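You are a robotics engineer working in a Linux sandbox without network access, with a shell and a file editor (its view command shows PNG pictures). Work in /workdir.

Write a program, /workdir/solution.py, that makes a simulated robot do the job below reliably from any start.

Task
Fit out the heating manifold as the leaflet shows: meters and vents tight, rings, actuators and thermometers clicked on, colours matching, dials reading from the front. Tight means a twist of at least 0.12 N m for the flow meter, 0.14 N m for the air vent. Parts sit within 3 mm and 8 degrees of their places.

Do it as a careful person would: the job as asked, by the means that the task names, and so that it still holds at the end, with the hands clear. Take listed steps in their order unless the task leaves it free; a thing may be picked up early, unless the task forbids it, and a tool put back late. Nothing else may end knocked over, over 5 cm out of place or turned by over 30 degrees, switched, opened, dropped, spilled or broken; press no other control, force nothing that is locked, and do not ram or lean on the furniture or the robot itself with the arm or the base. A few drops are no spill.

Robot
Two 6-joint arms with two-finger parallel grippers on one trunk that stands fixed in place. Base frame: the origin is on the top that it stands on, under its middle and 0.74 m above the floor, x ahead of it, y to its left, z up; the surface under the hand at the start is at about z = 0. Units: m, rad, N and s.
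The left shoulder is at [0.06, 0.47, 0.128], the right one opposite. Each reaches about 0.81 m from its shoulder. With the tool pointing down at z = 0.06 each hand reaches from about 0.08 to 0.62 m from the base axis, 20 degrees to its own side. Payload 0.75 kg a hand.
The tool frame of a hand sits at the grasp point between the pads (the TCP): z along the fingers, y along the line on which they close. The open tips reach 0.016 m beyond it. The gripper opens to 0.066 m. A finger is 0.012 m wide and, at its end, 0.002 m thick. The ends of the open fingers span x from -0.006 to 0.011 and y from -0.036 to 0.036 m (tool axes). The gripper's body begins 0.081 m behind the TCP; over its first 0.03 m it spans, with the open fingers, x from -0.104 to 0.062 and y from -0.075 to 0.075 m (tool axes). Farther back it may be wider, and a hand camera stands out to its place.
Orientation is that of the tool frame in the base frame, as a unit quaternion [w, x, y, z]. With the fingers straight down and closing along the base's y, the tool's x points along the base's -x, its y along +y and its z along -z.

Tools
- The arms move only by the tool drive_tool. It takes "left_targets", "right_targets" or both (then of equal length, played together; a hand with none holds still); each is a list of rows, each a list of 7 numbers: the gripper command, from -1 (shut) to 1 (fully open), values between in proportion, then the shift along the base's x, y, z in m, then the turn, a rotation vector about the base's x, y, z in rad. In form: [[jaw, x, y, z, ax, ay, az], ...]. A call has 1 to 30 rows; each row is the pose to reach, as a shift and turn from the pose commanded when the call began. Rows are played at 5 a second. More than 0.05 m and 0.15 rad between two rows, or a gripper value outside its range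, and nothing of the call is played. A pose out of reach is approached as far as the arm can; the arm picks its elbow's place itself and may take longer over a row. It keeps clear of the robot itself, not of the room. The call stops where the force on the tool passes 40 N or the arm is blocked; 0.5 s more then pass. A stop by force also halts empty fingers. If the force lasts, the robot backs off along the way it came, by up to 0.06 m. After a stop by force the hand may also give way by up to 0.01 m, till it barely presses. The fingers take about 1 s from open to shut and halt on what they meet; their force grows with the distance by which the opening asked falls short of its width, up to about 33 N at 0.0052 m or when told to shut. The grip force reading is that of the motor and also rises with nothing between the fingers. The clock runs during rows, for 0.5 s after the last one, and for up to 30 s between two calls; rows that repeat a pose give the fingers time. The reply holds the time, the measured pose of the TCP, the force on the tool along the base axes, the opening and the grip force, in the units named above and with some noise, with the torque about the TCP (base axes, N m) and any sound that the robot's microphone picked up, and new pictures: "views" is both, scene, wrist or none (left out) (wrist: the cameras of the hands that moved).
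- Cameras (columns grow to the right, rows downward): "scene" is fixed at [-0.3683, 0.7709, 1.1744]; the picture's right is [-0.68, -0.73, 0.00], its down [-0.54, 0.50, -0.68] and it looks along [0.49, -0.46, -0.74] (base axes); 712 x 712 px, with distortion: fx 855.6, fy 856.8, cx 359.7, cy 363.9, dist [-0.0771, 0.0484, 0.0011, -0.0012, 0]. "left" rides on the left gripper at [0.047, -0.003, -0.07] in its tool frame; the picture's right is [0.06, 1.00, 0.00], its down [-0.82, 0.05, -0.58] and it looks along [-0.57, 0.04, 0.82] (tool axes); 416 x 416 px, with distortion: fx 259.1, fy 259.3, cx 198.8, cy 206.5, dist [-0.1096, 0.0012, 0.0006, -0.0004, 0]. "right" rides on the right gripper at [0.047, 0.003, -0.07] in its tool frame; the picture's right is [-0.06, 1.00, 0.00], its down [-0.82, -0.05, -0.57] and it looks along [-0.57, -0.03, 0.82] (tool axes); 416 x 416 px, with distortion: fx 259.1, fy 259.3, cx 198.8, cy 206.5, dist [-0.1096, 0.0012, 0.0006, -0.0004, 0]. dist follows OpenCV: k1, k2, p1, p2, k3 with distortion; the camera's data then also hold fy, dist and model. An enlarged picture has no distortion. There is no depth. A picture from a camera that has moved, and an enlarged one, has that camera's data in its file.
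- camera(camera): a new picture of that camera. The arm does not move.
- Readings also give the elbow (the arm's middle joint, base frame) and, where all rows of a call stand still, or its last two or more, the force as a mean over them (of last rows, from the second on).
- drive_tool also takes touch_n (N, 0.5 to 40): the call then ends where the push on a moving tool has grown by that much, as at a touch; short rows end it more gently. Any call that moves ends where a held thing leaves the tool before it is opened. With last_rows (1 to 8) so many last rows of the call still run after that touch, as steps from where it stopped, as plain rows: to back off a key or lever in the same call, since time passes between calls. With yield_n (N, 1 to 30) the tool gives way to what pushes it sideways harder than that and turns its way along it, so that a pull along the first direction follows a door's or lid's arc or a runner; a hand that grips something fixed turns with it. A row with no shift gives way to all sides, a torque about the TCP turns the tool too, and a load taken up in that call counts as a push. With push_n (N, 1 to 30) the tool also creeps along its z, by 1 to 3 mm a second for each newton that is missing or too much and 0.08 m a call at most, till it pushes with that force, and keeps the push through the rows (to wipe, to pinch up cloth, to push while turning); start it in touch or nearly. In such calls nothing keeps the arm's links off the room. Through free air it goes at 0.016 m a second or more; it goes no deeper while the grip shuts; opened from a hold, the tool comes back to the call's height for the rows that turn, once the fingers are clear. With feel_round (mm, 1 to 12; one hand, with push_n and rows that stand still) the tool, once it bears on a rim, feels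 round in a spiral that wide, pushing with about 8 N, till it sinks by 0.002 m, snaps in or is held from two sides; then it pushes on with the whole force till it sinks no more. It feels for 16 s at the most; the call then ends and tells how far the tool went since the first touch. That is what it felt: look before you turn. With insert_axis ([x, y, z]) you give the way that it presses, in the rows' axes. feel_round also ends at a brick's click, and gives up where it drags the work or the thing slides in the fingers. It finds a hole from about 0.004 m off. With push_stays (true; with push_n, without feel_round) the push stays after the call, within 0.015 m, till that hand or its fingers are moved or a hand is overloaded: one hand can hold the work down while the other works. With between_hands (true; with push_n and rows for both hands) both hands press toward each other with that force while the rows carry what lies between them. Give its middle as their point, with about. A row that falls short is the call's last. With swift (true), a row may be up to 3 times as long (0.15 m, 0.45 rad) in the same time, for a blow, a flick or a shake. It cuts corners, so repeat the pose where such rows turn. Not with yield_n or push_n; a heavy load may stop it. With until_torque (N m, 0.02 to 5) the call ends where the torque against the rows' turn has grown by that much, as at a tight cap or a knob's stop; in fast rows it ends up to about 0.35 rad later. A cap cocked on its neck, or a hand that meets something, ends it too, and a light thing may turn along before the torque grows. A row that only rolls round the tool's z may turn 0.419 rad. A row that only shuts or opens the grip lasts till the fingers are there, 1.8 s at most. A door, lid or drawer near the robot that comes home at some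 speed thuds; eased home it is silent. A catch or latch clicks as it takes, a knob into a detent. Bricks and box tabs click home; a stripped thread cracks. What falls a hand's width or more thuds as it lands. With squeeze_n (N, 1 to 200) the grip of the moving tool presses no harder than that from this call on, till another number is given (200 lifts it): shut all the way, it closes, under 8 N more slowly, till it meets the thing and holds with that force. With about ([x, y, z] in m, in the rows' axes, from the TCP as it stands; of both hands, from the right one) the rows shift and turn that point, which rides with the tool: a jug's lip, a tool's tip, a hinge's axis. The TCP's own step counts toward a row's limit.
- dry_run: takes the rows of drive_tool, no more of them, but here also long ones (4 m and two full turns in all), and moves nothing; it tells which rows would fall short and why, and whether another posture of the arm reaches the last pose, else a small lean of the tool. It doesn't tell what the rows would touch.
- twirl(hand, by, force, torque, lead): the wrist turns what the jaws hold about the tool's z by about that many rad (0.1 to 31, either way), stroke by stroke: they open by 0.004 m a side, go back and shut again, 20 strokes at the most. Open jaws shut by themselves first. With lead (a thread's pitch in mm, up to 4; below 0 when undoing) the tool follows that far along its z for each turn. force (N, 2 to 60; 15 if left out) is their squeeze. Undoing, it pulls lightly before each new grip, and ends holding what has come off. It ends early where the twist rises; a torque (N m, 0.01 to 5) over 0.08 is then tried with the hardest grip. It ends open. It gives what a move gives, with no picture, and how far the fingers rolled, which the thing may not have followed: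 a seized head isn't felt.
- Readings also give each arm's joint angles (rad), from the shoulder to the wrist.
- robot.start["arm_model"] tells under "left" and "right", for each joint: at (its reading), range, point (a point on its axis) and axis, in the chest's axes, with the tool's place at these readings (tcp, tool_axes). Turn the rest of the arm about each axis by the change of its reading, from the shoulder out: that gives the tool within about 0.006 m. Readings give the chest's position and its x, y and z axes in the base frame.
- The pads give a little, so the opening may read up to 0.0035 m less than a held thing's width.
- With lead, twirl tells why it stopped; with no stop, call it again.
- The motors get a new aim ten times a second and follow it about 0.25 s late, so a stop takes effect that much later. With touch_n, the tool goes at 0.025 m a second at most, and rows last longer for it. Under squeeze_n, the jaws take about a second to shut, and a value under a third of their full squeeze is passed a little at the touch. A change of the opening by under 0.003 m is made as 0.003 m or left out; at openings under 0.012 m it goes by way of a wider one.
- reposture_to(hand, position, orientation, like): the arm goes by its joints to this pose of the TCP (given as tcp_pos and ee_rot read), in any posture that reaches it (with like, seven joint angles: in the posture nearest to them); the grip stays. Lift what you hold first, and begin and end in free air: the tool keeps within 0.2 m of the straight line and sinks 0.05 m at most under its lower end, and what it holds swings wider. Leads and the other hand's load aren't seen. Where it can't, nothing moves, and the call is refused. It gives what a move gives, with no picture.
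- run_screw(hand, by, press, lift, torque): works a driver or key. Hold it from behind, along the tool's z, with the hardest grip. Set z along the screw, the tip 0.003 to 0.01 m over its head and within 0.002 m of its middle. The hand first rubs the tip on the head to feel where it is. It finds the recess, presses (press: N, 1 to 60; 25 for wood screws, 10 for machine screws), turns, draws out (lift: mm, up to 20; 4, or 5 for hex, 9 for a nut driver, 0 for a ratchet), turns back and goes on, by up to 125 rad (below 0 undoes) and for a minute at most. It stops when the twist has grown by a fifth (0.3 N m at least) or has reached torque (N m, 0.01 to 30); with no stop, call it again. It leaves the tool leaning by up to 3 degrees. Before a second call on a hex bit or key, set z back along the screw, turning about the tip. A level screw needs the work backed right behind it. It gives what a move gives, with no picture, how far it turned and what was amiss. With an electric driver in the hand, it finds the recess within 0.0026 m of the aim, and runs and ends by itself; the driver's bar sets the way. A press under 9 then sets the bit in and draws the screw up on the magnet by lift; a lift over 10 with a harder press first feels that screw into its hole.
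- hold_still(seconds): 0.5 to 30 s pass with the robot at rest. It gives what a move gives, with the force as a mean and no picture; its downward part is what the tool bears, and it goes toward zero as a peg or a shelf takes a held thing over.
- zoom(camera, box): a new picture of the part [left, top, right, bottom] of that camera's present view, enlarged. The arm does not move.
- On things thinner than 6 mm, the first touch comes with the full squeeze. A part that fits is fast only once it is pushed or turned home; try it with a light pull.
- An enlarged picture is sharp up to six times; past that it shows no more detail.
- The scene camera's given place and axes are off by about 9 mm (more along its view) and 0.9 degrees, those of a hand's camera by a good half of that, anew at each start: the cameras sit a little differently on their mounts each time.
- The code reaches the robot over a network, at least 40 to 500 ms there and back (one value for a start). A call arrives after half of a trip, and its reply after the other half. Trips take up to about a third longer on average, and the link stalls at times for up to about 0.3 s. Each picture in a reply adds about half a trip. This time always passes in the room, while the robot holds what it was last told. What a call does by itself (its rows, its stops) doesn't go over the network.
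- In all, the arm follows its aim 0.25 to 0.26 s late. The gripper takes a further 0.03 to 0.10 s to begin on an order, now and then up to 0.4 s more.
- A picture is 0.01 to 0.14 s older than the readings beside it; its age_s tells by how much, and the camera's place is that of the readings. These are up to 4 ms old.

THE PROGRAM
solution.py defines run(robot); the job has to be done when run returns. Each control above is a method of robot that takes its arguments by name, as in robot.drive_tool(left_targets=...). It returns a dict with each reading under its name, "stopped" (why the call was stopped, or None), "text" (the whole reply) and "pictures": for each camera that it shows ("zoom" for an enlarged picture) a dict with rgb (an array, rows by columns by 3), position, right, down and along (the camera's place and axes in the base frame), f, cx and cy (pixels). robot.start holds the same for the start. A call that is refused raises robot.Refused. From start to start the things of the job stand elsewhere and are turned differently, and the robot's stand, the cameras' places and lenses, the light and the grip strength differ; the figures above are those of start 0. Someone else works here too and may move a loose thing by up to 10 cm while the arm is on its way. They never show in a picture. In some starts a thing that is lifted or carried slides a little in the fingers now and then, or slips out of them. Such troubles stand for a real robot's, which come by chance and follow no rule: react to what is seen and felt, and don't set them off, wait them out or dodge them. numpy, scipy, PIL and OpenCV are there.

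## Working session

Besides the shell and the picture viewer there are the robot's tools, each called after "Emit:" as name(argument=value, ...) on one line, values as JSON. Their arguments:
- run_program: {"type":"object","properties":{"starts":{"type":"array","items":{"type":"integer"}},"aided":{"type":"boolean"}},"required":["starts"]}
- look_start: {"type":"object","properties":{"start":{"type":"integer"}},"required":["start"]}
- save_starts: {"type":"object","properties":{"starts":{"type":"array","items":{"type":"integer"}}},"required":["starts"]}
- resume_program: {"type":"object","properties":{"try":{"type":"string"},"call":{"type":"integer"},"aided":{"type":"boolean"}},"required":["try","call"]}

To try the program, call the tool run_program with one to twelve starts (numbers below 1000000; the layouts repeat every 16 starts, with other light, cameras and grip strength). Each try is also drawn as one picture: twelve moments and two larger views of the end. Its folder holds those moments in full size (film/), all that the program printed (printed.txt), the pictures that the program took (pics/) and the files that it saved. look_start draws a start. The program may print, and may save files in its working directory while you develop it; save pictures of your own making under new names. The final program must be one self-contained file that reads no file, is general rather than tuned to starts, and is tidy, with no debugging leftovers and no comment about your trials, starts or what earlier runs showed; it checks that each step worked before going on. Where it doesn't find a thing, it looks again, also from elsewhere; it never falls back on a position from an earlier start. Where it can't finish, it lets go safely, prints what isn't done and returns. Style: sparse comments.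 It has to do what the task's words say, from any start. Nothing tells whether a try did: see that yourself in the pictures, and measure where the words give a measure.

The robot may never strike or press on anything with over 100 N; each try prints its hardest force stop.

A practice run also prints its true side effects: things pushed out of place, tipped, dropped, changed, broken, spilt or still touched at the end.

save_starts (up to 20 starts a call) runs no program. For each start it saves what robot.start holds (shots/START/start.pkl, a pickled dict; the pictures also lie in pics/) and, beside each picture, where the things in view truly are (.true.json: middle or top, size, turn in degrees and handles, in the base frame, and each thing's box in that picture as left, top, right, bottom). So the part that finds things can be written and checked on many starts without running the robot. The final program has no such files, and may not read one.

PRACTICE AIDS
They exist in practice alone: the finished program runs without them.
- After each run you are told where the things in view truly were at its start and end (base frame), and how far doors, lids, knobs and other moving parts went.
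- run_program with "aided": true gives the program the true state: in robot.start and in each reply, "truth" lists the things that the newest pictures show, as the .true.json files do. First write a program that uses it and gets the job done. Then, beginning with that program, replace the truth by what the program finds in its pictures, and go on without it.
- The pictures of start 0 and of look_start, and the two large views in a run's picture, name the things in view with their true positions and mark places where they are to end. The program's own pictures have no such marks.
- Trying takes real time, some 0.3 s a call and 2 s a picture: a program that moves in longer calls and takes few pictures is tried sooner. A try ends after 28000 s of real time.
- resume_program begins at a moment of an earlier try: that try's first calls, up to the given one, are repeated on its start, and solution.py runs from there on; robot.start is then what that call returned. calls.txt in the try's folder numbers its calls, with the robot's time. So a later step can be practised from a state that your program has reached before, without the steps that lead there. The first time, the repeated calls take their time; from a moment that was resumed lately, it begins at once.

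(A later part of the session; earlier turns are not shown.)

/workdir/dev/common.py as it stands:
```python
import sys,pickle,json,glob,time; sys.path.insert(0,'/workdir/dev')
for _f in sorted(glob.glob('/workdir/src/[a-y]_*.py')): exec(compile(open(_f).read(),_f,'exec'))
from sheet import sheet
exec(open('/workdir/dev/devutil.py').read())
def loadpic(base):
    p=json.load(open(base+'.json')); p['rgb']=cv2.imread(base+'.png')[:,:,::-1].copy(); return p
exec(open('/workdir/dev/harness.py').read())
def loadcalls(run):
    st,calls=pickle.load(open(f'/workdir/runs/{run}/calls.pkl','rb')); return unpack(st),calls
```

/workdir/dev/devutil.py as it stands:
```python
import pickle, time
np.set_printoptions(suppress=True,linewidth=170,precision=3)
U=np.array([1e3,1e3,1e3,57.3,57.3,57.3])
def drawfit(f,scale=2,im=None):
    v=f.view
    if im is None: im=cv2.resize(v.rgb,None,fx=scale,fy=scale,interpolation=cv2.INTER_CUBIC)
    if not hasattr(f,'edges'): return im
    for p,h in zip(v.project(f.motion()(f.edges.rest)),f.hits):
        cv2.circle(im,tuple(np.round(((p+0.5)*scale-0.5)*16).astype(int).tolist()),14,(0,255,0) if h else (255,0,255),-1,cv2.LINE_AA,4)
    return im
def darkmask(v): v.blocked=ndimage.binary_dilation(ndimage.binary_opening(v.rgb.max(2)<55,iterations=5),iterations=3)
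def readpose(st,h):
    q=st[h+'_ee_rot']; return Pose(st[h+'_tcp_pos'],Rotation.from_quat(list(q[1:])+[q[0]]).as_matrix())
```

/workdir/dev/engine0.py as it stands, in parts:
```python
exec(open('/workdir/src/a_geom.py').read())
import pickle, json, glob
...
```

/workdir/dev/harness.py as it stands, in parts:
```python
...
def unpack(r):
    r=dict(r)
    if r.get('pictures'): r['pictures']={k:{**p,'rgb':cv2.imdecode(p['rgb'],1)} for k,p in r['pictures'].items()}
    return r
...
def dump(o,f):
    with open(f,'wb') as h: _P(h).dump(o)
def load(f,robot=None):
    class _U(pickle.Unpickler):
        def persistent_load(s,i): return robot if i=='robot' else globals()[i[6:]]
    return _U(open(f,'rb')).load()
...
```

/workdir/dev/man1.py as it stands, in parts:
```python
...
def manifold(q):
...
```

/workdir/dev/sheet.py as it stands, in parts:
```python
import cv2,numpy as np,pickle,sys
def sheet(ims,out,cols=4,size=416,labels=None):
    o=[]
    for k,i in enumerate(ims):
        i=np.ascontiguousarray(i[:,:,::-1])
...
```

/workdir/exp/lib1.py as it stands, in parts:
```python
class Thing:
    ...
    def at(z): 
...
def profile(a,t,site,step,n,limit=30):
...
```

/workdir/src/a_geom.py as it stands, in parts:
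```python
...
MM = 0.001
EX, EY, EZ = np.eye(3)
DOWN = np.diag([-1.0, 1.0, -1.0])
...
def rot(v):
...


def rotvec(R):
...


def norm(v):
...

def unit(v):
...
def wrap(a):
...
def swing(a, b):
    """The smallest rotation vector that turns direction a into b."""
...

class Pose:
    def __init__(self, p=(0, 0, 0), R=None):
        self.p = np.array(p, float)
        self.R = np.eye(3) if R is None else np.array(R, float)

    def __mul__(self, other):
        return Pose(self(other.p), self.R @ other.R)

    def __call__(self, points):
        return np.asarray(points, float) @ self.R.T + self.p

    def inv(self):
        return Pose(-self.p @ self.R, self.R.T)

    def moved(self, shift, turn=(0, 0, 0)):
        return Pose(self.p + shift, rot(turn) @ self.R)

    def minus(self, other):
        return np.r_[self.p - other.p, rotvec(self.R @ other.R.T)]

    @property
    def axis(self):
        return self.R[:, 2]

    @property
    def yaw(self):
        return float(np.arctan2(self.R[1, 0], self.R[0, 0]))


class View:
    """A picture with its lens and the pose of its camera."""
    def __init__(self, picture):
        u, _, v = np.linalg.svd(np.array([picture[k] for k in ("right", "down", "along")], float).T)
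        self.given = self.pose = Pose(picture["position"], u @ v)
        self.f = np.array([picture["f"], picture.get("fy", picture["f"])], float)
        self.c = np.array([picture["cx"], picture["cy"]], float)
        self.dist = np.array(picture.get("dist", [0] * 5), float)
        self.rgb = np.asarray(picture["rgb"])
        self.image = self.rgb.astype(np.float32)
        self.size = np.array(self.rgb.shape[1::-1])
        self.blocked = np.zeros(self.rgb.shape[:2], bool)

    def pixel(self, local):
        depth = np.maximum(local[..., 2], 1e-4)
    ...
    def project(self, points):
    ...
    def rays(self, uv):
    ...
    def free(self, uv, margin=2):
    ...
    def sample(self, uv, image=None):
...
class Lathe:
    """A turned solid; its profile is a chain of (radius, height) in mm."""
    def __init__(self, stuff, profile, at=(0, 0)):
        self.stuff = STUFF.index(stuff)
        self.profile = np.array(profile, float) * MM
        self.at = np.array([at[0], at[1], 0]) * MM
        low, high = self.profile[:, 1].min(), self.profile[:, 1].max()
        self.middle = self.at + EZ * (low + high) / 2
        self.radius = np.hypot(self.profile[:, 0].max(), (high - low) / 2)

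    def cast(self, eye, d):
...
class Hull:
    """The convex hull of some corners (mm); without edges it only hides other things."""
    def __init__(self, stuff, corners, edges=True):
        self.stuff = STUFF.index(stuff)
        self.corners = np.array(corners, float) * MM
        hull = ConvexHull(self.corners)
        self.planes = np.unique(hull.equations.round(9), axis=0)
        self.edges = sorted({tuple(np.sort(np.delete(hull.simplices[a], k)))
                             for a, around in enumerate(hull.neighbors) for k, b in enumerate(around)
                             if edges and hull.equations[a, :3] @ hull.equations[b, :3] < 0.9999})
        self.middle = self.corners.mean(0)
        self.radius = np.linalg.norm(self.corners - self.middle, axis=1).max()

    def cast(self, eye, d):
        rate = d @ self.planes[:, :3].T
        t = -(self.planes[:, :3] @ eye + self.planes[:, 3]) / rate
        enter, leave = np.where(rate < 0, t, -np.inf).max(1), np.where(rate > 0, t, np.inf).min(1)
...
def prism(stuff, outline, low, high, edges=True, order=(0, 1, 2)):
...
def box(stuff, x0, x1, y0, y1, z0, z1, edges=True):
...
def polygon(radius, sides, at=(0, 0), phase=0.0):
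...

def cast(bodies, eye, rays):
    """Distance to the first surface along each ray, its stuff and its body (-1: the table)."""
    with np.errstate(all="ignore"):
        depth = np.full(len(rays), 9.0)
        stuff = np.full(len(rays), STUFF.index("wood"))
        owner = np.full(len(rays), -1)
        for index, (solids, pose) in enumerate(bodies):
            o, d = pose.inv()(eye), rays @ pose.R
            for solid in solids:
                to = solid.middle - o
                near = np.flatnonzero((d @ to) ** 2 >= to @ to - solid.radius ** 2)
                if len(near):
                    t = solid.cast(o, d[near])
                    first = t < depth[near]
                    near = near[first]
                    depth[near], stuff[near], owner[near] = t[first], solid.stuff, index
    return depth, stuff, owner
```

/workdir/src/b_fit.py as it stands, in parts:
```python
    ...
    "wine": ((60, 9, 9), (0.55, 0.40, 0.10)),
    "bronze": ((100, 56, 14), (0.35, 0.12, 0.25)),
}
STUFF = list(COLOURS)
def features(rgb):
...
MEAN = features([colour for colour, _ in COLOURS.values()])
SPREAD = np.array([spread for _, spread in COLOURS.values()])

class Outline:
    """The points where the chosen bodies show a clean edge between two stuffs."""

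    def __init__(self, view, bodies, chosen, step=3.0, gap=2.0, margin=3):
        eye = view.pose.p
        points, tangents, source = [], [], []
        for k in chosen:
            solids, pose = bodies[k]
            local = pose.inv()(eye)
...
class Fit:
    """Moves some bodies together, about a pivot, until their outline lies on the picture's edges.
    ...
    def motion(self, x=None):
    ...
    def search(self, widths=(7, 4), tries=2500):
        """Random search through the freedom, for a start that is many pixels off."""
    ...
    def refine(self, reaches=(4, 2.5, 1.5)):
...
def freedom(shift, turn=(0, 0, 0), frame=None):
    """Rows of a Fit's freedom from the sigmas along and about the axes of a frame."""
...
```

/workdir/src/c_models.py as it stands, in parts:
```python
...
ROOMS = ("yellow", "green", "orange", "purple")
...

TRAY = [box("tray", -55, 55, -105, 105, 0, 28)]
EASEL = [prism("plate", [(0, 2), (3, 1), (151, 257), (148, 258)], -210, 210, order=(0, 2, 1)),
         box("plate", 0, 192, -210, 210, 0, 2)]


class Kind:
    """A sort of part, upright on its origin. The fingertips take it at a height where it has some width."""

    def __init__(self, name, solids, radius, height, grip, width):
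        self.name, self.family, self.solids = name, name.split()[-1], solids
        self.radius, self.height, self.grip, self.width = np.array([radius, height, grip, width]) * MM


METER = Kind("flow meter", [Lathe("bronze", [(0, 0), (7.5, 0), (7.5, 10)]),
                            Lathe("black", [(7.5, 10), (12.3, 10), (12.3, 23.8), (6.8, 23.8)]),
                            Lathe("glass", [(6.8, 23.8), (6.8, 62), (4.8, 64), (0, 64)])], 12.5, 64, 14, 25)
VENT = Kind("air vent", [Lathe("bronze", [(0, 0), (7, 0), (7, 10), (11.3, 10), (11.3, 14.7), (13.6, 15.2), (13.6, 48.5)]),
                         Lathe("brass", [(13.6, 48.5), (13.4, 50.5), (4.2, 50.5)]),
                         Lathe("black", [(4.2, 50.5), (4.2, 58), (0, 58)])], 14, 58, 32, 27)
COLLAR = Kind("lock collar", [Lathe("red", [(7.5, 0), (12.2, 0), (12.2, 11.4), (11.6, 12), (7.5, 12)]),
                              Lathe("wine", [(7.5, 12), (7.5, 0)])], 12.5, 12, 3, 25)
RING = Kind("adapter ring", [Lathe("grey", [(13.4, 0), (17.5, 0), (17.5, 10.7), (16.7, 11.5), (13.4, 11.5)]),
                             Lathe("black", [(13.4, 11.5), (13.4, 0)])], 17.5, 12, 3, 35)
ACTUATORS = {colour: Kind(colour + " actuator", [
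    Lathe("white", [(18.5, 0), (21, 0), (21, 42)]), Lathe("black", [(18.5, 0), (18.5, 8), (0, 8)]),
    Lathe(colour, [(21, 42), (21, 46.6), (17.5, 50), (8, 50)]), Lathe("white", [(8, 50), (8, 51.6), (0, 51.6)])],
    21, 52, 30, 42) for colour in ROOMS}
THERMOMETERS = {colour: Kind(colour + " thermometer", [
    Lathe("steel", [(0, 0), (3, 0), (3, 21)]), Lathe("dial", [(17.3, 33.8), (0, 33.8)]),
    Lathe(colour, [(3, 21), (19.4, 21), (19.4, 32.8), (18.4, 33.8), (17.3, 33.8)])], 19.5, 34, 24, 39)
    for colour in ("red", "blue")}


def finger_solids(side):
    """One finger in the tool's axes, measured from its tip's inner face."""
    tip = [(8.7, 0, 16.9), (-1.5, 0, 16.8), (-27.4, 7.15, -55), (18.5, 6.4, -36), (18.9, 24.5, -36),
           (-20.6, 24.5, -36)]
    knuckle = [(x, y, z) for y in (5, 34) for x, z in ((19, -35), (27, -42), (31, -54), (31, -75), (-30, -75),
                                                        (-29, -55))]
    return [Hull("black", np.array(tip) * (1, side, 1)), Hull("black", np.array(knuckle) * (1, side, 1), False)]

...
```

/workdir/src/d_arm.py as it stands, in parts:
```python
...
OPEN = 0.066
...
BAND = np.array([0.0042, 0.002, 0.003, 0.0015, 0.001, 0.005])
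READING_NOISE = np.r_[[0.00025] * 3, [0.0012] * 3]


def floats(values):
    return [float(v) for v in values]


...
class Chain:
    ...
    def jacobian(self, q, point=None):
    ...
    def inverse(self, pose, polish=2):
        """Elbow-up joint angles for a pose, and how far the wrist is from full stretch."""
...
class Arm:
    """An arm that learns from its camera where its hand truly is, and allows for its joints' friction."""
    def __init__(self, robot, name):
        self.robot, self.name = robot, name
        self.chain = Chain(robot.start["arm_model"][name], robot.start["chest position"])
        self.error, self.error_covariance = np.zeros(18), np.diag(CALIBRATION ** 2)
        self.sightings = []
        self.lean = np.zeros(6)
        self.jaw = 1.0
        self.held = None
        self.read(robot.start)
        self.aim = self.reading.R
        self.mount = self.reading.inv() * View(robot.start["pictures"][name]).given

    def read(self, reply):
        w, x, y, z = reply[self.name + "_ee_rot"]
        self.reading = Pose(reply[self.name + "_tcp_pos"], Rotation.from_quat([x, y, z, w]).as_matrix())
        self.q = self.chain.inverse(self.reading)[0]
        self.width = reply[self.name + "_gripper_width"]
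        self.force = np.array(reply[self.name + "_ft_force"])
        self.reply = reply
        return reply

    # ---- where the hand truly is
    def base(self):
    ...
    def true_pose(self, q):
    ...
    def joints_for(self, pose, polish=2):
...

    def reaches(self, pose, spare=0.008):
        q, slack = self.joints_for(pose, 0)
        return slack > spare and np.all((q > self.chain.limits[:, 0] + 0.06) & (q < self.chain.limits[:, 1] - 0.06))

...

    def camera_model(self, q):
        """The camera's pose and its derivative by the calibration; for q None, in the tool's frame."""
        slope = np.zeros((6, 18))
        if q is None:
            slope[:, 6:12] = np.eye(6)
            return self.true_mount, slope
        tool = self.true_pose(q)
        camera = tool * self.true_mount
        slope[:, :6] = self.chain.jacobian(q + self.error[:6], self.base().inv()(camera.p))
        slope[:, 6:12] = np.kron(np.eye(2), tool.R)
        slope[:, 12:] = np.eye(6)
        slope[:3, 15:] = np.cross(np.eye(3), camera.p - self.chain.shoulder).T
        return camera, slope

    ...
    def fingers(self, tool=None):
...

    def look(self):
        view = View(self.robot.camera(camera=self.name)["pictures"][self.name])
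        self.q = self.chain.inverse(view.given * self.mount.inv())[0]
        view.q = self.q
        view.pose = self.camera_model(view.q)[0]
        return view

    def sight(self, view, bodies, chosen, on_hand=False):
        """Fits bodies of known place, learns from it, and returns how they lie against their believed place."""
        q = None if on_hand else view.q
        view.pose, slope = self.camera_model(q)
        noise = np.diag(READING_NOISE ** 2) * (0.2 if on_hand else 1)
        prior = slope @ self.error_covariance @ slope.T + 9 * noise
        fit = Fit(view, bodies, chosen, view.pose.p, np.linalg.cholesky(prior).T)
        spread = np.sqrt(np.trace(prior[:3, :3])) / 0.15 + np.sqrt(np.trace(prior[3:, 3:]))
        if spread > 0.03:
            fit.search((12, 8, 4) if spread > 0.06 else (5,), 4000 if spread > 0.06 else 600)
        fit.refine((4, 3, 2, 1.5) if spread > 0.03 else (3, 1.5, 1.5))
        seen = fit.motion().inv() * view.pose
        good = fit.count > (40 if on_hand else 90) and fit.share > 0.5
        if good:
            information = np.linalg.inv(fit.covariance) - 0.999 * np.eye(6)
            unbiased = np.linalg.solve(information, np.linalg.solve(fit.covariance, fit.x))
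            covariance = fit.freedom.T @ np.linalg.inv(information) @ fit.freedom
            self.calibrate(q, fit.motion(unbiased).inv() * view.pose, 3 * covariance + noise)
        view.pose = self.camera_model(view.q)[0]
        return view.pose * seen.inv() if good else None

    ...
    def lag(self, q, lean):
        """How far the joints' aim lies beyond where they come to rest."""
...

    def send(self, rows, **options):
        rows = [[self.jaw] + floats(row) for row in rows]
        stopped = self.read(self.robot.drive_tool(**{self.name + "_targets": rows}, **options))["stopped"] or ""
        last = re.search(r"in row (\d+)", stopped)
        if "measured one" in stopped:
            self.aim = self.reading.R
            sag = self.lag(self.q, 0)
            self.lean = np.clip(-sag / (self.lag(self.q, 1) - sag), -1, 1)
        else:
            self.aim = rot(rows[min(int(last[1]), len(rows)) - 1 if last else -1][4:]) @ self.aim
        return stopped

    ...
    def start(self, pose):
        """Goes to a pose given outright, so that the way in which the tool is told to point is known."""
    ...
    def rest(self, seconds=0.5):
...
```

```bash
cd /workdir && mkdir -p old && cp -r src old/src_ctx2 && python - <<'EOF'
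import re
p='/workdir/src/a_geom.py'; s=open(p).read()
s=s.replace('''        self.radius = np.hypot(self.profile[:, 0].max(), (high - low) / 2)
''','''        self.girth, self.half = self.profile[:, 0].max(), (high - low) / 2
        self.radius = np.hypot(self.girth, self.half)
        self.corners = np.array([(*xy, z) for r, z in self.profile for xy in polygon(r, 8, self.at[:2])])

    def distance(self, points):
        off = points - self.middle
        return np.maximum(np.hypot(off[:, 0], off[:, 1]) - self.girth, np.abs(off[:, 2]) - self.half)
''')
s=s.replace('''        self.radius = np.linalg.norm(self.corners - self.middle, axis=1).max()
''','''        self.radius = np.linalg.norm(self.corners - self.middle, axis=1).max()

    def distance(self, points):
        return (self.planes[:, :3] @ points.T + self.planes[:, 3:]).max(0)
''')
s=s.replace('''def cast(bodies, eye, rays):''','''def skin(solid, spacing):
    """Points all over a convex solid."""
    weights = np.array([(a, b, 16 - a - b) for a in range(17) for b in range(17 - a)]) / 16
    points = (weights @ solid.corners[ConvexHull(solid.corners).simplices]).reshape(-1, 3)
    return np.r_[solid.corners, points[np.unique(np.round(points / spacing), axis=0, return_index=True)[1]]]


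def cast(bodies, eye, rays):''')
s=s.replace('''class Pose:
''','''def heading(v):
    return float(np.arctan2(v[1], v[0]))


class Pose:
''',1)
s=s.replace("return float(np.arctan2(self.R[1, 0], self.R[0, 0]))","return heading(self.R[:, 0])")
s=s.replace('''        self.blocked = np.zeros(self.rgb.shape[:2], bool)
''','''        self.blocked = np.zeros(self.rgb.shape[:2], bool)
        self.tones = balanced(features(cv2.GaussianBlur(self.image, (0, 0), 0.8)))
''')
open(p,'w').write(s)

p='/workdir/src/b_fit.py'; s=open(p).read()
s=s.replace('''    "bronze": ((100, 56, 14), (0.35, 0.12, 0.25)),
''','''    "bronze": ((110, 70, 20), (0.40, 0.16, 0.25)),
    "other": ((100, 90, 80), (1.00, 0.30, 0.30)),
''')
s=s.replace('''class Outline:''','''def balanced(tones):
    """Takes the colour cast out of a picture's features, going by the table's wood."""
    wood = MEAN[STUFF.index("wood")]
    for window in ((1.0, 0.16, 0.22), (0.7, 0.08, 0.12)):
        near = tones[::3, ::3][np.all(np.abs(tones[::3, ::3] - wood) < window, -1)]
        if len(near) > 300:
            tones = tones - (np.median(near, 0) - wood) * (0.6, 1, 1)
    return tones


class Patch:
    """The colours at some pixels, set against what the known bodies would show there."""

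    def __init__(self, view, bodies, uv):
        u, v = np.clip(np.round(uv).astype(int), 0, view.size - 1).T
        self.eye, self.rays, self.seen = view.pose.p, view.rays(uv), view.free(uv, 0)
        self.depth, self.stuff, self.owner = cast(bodies, self.eye, self.rays)
        self.oddness = np.sum(((view.tones[v, u][:, None] - MEAN) / SPREAD) ** 2, -1)
        self.misfit = np.minimum(self.oddness, 30) / 2 + np.log(SPREAD).sum(1)

    def gain(self, body):
        """How much better a body explains the colours: in all, for each pixel, and the share of it in sight."""
        depth, stuff, owner = cast([body], self.eye, self.rays)
        shown = np.flatnonzero((owner == 0) & (depth < self.depth) & self.seen)
        gains = np.clip(self.misfit[shown, self.stuff[shown]] - self.misfit[shown, stuff[shown]], -3, 3)
        return gains.sum(), gains.sum() / max(len(shown), 1), len(shown) / max(np.sum(owner == 0), 1)


def patch_around(view, bodies, point, radius, steps=40):
    reach = np.linspace(-1, 1, steps) * 1.25 * radius * view.f[0] / max((point - view.pose.p) @ view.pose.axis, 0.03)
    return Patch(view, bodies, view.project(point) + np.stack(np.meshgrid(reach, reach), -1).reshape(-1, 2))


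class Outline:''')
open(p,'w').write(s)

p='/workdir/src/c_models.py'; s=open(p).read()
s=s[:s.index('TRAY = [')]+'''TRAY = [box("tray", -55, 55, -105, 105, 0, 28)]
TRAY_TOP = 28 * MM
SLOTS = [np.array([x, 53 * (k - 1.5), 0]) * MM for x in (-30, 30) for k in range(4)]
EASEL = [prism("plate", [(0, 2), (3, 1), (151, 257), (148, 258)], -210, 210, order=(0, 2, 1)),
         box("plate", 0, 192, -210, 210, 0, 2)]
EASEL_BULK = [prism("other", [(-3, 0), (148, 260), (195, 0)], -212, 212, False, (0, 2, 1))]
TRUNK = [prism("other", polygon(60, 12), 0, 110, False), prism("other", polygon(34, 8), 110, 900, False)]
ARM_BASE = [prism("other", polygon(108, 8, phase=np.pi / 8), 0, 14, False),
            prism("other", polygon(68, 12), 14, 175, False)]


class Kind:
    """A sort of part, upright on its origin.

    grip is the height of the fingertips and width their distance. Its mark is the stuff by which it is
    spotted and that stuff's height. stem is how deep it stands in the tray, and tilts are the ways in which
    it can rest on the table. rim, entered and seat are the heights of its origin on the manifold where it
    meets its place, where it stops sliding in, and where it ends. A push fit is pressed with the fingers
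    at the distance press.
    """

    def __init__(self, name, solids, count, mark, tilts, height, grip, width, rim, entered, seat, stem=0, press=0):
        self.name, self.solids, self.count, self.tilts = name, solids, count, np.radians(tilts)
        self.stuff, self.mark = STUFF.index(mark[0]), mark[1] * MM
        self.height, self.grip, self.width = height * MM, grip * MM, width * MM
        self.rim, self.entered, self.seat = rim * MM, entered * MM, seat * MM
        self.stem, self.press = stem * MM, press * MM
        self.threaded, self.dial = bool(stem and not press), bool(stem and press)
        self.corners = np.concatenate([solid.corners for solid in solids])
        self.radius = np.hypot(self.height, self.width) / 2

    def resting(self, R, level=0.0):
        """The height of its origin when it rests on a level, turned that way."""
        return level - (self.corners @ R[2]).min()


def hoop(outer, inner, bore, radius, low, high):
    return [Lathe(outer, [(bore, low), (radius, low), (radius, high), (bore, high)]),
            Lathe(inner, [(bore, high), (bore, low)])]


METER = Kind("flow meter", [
    Lathe("bronze", [(0, 0), (7.5, 0), (7.5, 10)]),
    Lathe("black", [(7.5, 10), (12.3, 10), (12.3, 23.8), (6.8, 23.8)]),
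    Lathe("glass", [(6.8, 23.8), (6.8, 62), (4.8, 64), (0, 64)])],
    4, ("black", 19), (0, 94), height=64, grip=14, width=25, rim=70, entered=66, seat=60, stem=10)
VENT = Kind("air vent", [
    Lathe("bronze", [(0, 0), (7, 0), (7, 10), (11.3, 10), (11.3, 15), (13.6, 15.5), (13.6, 49.7), (13.2, 50.7),
                     (4.1, 50.7)]),
    Lathe("black", [(4.1, 50.7), (4.1, 58), (0, 58)])],
    2, ("bronze", 36), (0, 90), height=58, grip=30, width=28, rim=70, entered=64, seat=60, stem=10)
COLLAR = Kind("lock collar", hoop("red", "wine", 7.8, 12.2, 0.7, 11.5),
              4, ("red", 8), (0, 90), height=12, grip=3, width=25, rim=124, entered=84, seat=84)
RING = Kind("adapter ring", hoop("grey", "black", 13.45, 17.6, 1, 10.9),
            4, ("grey", 9), (0, 90), height=12, grip=3, width=35, rim=74, entered=64, seat=62, press=29)
ACTUATORS = {colour: Kind(colour + " actuator", [
    Lathe("white", [(18.5, 0), (21, 0), (21, 42)]), Lathe("black", [(18.5, 0), (18.5, 8), (0, 8)]),
    Lathe(colour, [(21, 42), (21, 46.6), (17.5, 50), (8, 50)]), Lathe("white", [(8, 50), (8, 51.6), (0, 51.6)])],
    1, (colour, 47), (0, 90, 180), height=52, grip=28, width=42, rim=74, entered=68, seat=66, press=24)
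    for colour in ROOMS}
THERMOMETERS = {colour: Kind(colour + " thermometer", [
    Lathe("steel", [(0, 0), (3, 0), (3, 21)]), Lathe("dial", [(17.3, 33.8), (0, 33.8)]),
    Lathe(colour, [(3, 21), (19.4, 21), (19.4, 32.8), (18.4, 33.8), (17.3, 33.8)])],
    1, (colour, 28), (52, 90, 180), height=34, grip=24, width=39, rim=82.4, entered=74, seat=61.4, stem=21, press=32)
    for colour in ("red", "blue")}
KINDS = [METER, VENT, COLLAR, RING, *ACTUATORS.values(), *THERMOMETERS.values()]


def finger_solids(side):
    """One finger in the tool's axes, measured from its tip's inner face."""
    tip = [(8.7, 0, 16.9), (-1.5, 0, 16.8), (-27.4, 7.15, -55), (18.5, 6.4, -36), (18.9, 24.5, -36),
           (-20.6, 24.5, -36)]
    knuckle = [(x, y, z) for y in (5, 34) for x, z in ((19, -35), (27, -42), (31, -54), (31, -75), (-30, -75),
                                                        (-29, -55))]
    return [Hull("black", np.array(tip) * (1, side, 1)), Hull("black", np.array(knuckle) * (1, side, 1), False)]


TIP = 16.5 * MM
FINGERS = {side: finger_solids(side) for side in (-1, 1)}
FINGER_SKIN = np.concatenate([skin(solid, spacing * MM) for solid, spacing in zip(
    FINGERS[1] + [box("black", -6, 11, 0, 3, 8, 16.5)], (9, 12, 6))])
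PALM_SKIN = np.concatenate([skin(box("black", -104, 62, -75, 75, -86, -81), 13 * MM),
                            skin(box("black", -104, 62, -75, 75, -150, -110), 45 * MM),
                            skin(box("black", 30, 62, -20, 20, -81, -62), 14 * MM)])


def hand_skin(opening):
    finger = FINGER_SKIN + EY * opening / 2
    return np.r_[finger, finger * (1, -1, 1), PALM_SKIN]
'''
open(p,'w').write(s)

p='/workdir/src/d_arm.py'; s=open(p).read()
s=s.replace('''READING_NOISE =''','''STIFFNESS = np.array([60, 265, 227, 20, 70, 20])
READING_NOISE =''')
s=s.replace('''def floats(values):''','''class Mishap(Exception):
    """Something did not go as planned; the step has to look again."""


def floats(values):''')
s=s.replace('''        self.held = None
''','''        self.held = self.hold = None
        self.target = None
        self.sounds = ""
''')
s=s.replace('''        self.reply = reply
        return reply
''','''        self.torque = np.array(reply[self.name + "_ft_torque"])
        self.sounds += str(reply.get("heard") or "")
''')
a=s.index('    def reaches('); b=s.index('    def camera_model')
s=s[:a]+'''    def allows(self, q):
        inside = np.all((q > self.chain.limits[:, 0] + 0.05) & (q < self.chain.limits[:, 1] - 0.05))
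        return inside and abs(q[3]) < 1.5 and q[4] > 0.25

    def reaches(self, pose, spare=0.007):
        q, slack = self.joints_for(pose, 0)
        return slack > spare and self.allows(q)

    def within_reach(self, pose):
        """The pose, with the fingers swung outwards as far as the arm needs to get there."""
        shoulder = self.base()(self.chain.shoulder)
        sideways = unit(np.cross(pose.p - shoulder, EZ))
        for angle in np.arange(0, 1.0, 0.01):
            swung = pose.moved(0, sideways * angle)
            if norm(swung(self.chain.wrist_in_tool) - shoulder) < self.chain.upper + self.chain.fore - 0.006:
                break
        return swung

'''+s[b:]
a=s.index('    def look('); b=s.index('    def sight(')
s=s[:a]+'''    def look(self):
        """A picture, taken again if the hand had not come to rest."""
        for _ in range(3):
            reply = self.robot.camera(camera=self.name)
            self.sounds += str(reply.get("heard") or "")
            view = View(reply["pictures"][self.name])
            before, self.reading = self.reading, view.given * self.mount.inv()
            if norm(self.reading.minus(before) / READING_NOISE) < 2.5:
                break
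        view.q = self.q = self.chain.inverse(self.reading)[0]
        view.pose = self.camera_model(view.q)[0]
        return view

'''+s[b:]
a=s.index('    def send(')
s=s[:a]+'''    def present_aim(self):
        """The joints' aim: known from the last move if the hand bears on something, else from where it rests."""
        return self.q + self.lag(self.q, self.lean) if self.target is None else self.target

    def send(self, rows, **options):
        rows = [[self.jaw] + floats(row) for row in rows]
        reply = self.robot.drive_tool(**{self.name + "_targets": rows}, **options)
        self.read(reply)
        stopped = reply["stopped"] or ""
        last = re.search(r"in row (\\d+)", stopped)
        if "measured one" in stopped or "feel_round" in options:
            self.aim, self.target, self.lean = self.reading.R, self.q, np.zeros(6)
        else:
            self.aim = rot(rows[min(int(last[1]), len(rows)) - 1 if last else -1][4:]) @ self.aim
            self.target = None if stopped else self.target
        return stopped

    def play(self, aims, jaw=None, bearing=False, **options):
        """Sends the rows for a list of joint aims."""
        self.jaw = self.jaw if jaw is None else float(np.clip(2 * jaw / OPEN - 1, -1, 1))
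        miss = rotvec(self.aim @ self.chain.pose(aims[0]).R.T)
        offset = np.r_[0, 0, 0, np.linalg.lstsq(self.chain.jacobian(aims[0])[3:, 3:], miss, rcond=0.05)[0]]
        poses = [self.chain.pose(aims[0] + offset)]
        for before, q in zip(aims, aims[1:]):
            step = self.chain.pose(q + offset).minus(poses[-1])
            count = int(max(norm(step[:3]) / 0.047, norm(step[3:]) / 0.14)) + 1
            poses += [self.chain.pose(between + offset) for between in np.linspace(before, q, count + 1)[1:]]
        self.target, stopped = aims[-1] if bearing else None, ""
        while len(poses) > 1 and not stopped:
            rows = []
            for pose in poses[1:31]:
                row = pose.minus(poses[0])
                if rows and norm(row[3:]) > 2.6:
                    break
                rows.append(row)
            poses = poses[len(rows):]
            stopped = self.send(rows, **options)
        if stopped and not bearing:
            raise Mishap(stopped)

    def roll(self, to):
        """Turns the last joint alone."""
        by = self.q[5] - to
        count = int(abs(by) / 0.41) + 1
        self.lean[5] = -np.sign(by)
        if self.target is not None:
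            self.target = self.target - by * np.eye(6)[5]
        self.send([np.r_[0, 0, 0, self.aim[:, 2] * by * (k + 1) / count] for k in range(count)])

    def anchor(self):
        """Tells the arm outright where it is, so that the way in which the tool is aimed is known."""
        aim = self.chain.pose(self.q + self.lag(self.q, 0))
        x, y, z, w = Rotation.from_matrix(aim.R).as_quat()
        self.read(self.robot.reposture_to(hand=self.name, position=floats(aim.p), orientation=floats([w, x, y, z]),
                                          like=floats(np.insert(self.q, 2, 0))))
        self.aim, self.target, self.lean = aim.R, None, np.zeros(6)

    def way(self, corners, start=None, step=0.01):
        """Joint angles along a way from corner to corner (true poses) that bends round the shoulder."""
        way, centre = [self.q if start is None else start], self.chain.shoulder * (1, 1, 0)
        for corner in corners:
            first, last = way[-1], self.joints_for(self.within_reach(corner))[0]
            begin = self.true_pose(first)
            a, b = begin.p - centre, corner.p - centre
            turn = wrap(heading(b) - heading(a))
            b, axis = rot(-EZ * turn) @ b, rot(-EZ * turn) @ corner.axis
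            count = int(max(norm(corner.p - begin.p), abs(last[5] - first[5]) / 10, norm(axis - begin.axis) / 3) / step)
            for t in np.arange(1, count + 1) / (count + 1):
                bent = Pose(a + t * (b - a), rot(t * swing(begin.axis, axis)) @ begin.R)
                q = self.joints_for(self.within_reach(Pose(centre, rot(EZ * t * turn)) * bent), 0)[0]
                q[5] = first[5] + t * (last[5] - first[5])
                way.append(q)
            way.append(last)
        return np.array(way)

    def follow(self, corners, speed=0.04, **options):
        """Goes along the corners at so many metres a row, easing out at the end."""
        way = self.way(corners)
        steps = [self.chain.pose(b).minus(self.chain.pose(a)) for a, b in zip(way, way[1:])]
        cost = np.r_[0, np.cumsum([max(norm(s[:3]) / speed, norm(s[3:]) / 0.125, 1e-6) for s in steps])]
        marks, rate = [cost[-1]], min(0.004 / speed, 0.5)
        while marks[-1] > 1e-9:
            marks.append(max(marks[-1] - min(rate, 0.35 + 0.5 * marks[-1]), 0))
            rate = min(2 * rate, 1)
        stops = np.array([np.interp(marks[::-1], cost, way[:, j]) for j in range(6)]).T
        aims = [self.present_aim()]
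        for before, q in zip(stops, stops[1:]):
            self.lean = np.clip(self.lean + (q - before) / 0.001, -1, 1)
            aims.append(q + self.lag(q, self.lean))
        self.play(aims, **options)

    def nudge(self, goal):
        """A short move in which each joint that has to turn is taken through its dead band."""
        aims = [self.present_aim()]
        wanted = self.joints_for(goal)[0] - self.q
        turns = np.abs(wanted) > (0.0005, 0.0006, 0.0007, 0.0015, 0.0015, 0.006)
        wanted, self.lean = wanted * turns, np.where(turns, np.sign(wanted), self.lean)
        step = self.chain.jacobian(self.q) @ wanted
        count = int(max(norm(step[:3]) / 0.006, norm(step[3:]) / 0.05)) + 1
        aims += [q + self.lag(q, self.lean) for q in np.linspace(self.q, self.q + wanted, count + 1)[1:]]
        self.play(aims + aims[-1:])

    def settle(self, goal, tolerance, point=(0, 0, TIP), tries=4):
        """Nudges until a point that rides with the tool is where the goal puts it; returns the miss."""
        goal = self.within_reach(goal)
        for left in range(tries, -1, -1):
            miss = norm((goal(point) - self.pose(point)) * (1, 1, 0.6))
            if not left or miss < tolerance and norm(goal.minus(self.pose)[3:]) < 0.02:
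                return miss
            self.nudge(goal)

    def bear(self, goal, force=0.0, **options):
        """Aims at a pose near by and bears straight down there, whatever holds the hand back."""
        q = self.joints_for(goal)[0]
        loaded = q - force * self.chain.jacobian(q)[2] / STIFFNESS
        first = self.present_aim()
        self.lean = np.clip((loaded - self.q) / 0.005, -1, 1)
        last = loaded + self.lag(q, self.lean)
        count = int(norm(self.chain.pose(last).p - self.chain.pose(first).p) / 0.006) + 1
        self.play([*np.linspace(first, last, count + 1), last], bearing=True, **options)

    def feel(self):
        """Feels round for the hole that the held thing has missed."""
        self.send([np.zeros(6)] * 5, push_n=6, feel_round=3.5, insert_axis=[0, 0, -1])

    def grip(self, opening, **options):
        self.play([self.present_aim()] * 2, opening, self.target is not None, **options)


def hand_pose(p, yaw, tilt=0.0):
    """Fingers down; yaw is the way the camera looks, and tilt swings the fingers that way."""
    return Pose(p, rot(EZ * yaw) @ rot(-EY * tilt) @ DOWN)
'''
open(p,'w').write(s)
EOF
rm src/f_job.py; python - <<'EOF'
exec(open('/workdir/dev/common.py').read())
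class R: start=pickle.load(open('/workdir/shots/0/start.pkl','rb'))
a=Arm(R,'left'); print(a.chain.limits.T, a.chain.upper,a.chain.fore,a.chain.wrist_in_tool,len(hand_skin(.03)),len(FINGER_SKIN),len(PALM_SKIN))
for r in (.12,.15,.2,.3,.4,.5,.56,.58):
    print(r,[ (a.joints_for(hand_pose([.06+r,.47,z],0))[0][[1,2,4]].round(2).tolist(),round(a.joints_for(hand_pose([.06+r,.47,z],0))[1],3)) for z in (.02,.12,.25)])
for run in ('010_start0',):
    for n,name,kw,r in loadcalls(run)[1]:
        if 'feel_round' in kw: print(r['stopped'],'||',[l for l in r['text'].splitlines() if not l.startswith(('left_','right_','chest'))])
EOF
```

```text
[[-3.054 -1.815  0.035 -3.054 -1.833 -3.054]
 [ 3.054  1.222  3.107  3.054  2.199  3.054]] 0.3059071427737509 0.30007582375664765 [-0.  -0.  -0.2] 846 196 454
0.12 [([-0.56, 2.83, 0.87], 0.455), ([-0.8, 2.57, 1.37], 0.38), ([-0.79, 2.13, 1.8], 0.263)]
0.15 [([-0.42, 2.75, 0.81], 0.43), ([-0.67, 2.51, 1.3], 0.362), ([-0.69, 2.09, 1.75], 0.251)]
0.2 [([-0.23, 2.59, 0.78], 0.386), ([-0.47, 2.39, 1.22], 0.329), ([-0.52, 1.99, 1.68], 0.227)]
0.3 [([0.07, 2.25, 0.83], 0.292), ([-0.12, 2.08, 1.18], 0.25), ([-0.19, 1.71, 1.62], 0.166)]
0.4 [([0.33, 1.85, 0.96], 0.195), ([0.19, 1.69, 1.26], 0.162), ([0.14, 1.32, 1.68], 0.093)]
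0.5 [([0.63, 1.35, 1.17], 0.097), ([0.53, 1.17, 1.45], 0.07), ([0.61, 0.58, 1.95], 0.011)]
0.56 [([0.86, 0.91, 1.37], 0.038), ([0.83, 0.62, 1.68], 0.014), ([0.84, 0.23, 2.07], -0.04)]
0.58 [([0.97, 0.69, 1.48], 0.019), ([1.04, 0.23, 1.87], -0.005), ([0.85, 0.23, 2.06], -0.057)]
stopped in row 5 (left hand): it sank and bears again, or is held from two sides; the commanded pose is now the measured one || ['t: 251.9', "left joints allow a turn about the tool's z of: [3.142, -2.793]", 'the left tool went since the first touch: [-0.0001, 0.0003, -0.0027]', 'stopped in row 5 (left hand): it sank and bears again, or is held from two sides; the commanded pose is now the measured one']
```

```bash
cd /workdir && cat > /tmp/h.py <<'EOF'
exec(open('/workdir/dev/common.py').read())
class Thing: pass
class Job: pass
import builtins
Kind.__setstate__=lambda s,d:s.__dict__.update(d)
job=load('runs/017_start0/ck_466.pkl'); a=job.arms['left']
st,calls=loadcalls('017_start0'); ims=[]; K=THERMOMETERS['red']; out=[]
for n,name,kw,r in calls:
    if n in (399,402,408,411,441):
        v=View(unpack(r)['pictures']['left']); a.q=a.chain.inverse(v.given*a.mount.inv())[0]; v.pose=a.camera_model(a.q)[0]; a.width=.038 if n in(408,411) else .054
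        p=Pose([*a.pose.p[:2],{399:.007,402:.007,441:.0614}.get(n,a.pose.p[2]-.04)],rot(EZ*(np.radians(12.2+1.4*0) if n<410 else job.manifold.yaw)))
        f=Fit(v,[(K.solids,p)]+a.fingers(),[0],p.p,freedom([.004,.004,.001]),2.5).search((8,4),800).refine((4,2.5,1.5,1.5)); p=f.motion()*p
        g=np.linspace(20,-20,400)*MM; G=np.stack([*np.meshgrid(g,g,indexing='ij'),np.full((400,400),.0338)],-1)
        im=v.sample(v.project(p(G))).astype(np.uint8); ims.append(im); out.append((v,p)); print(n,f.count,f.share,np.degrees(p.yaw),np.degrees(a.pose.yaw))
for im in ims:
    for r in(5,10,15): cv2.circle(im,(200,200),r*10,(0,255,0),1)
    cv2.line(im,(200,0),(200,400),(0,255,0),1); cv2.line(im,(0,200),(400,200),(0,255,0),1)
sheet(ims,'v/a.png',5,400); dump(out,'dev/dials.pkl')
EOF
python /tmp/h.py
```

```text
399 278 0.9823321554770318 12.2 -168.2144039097198
402 315 0.9375 12.2 -168.4076485925016
408 330 0.889487870619946 12.2 -168.6162094605814
411 341 0.9191374663072777 -0.7181562757931601 -179.95498124301457
441 307 0.9246987951807228 -0.7181562757931601 -179.96468266430563
```

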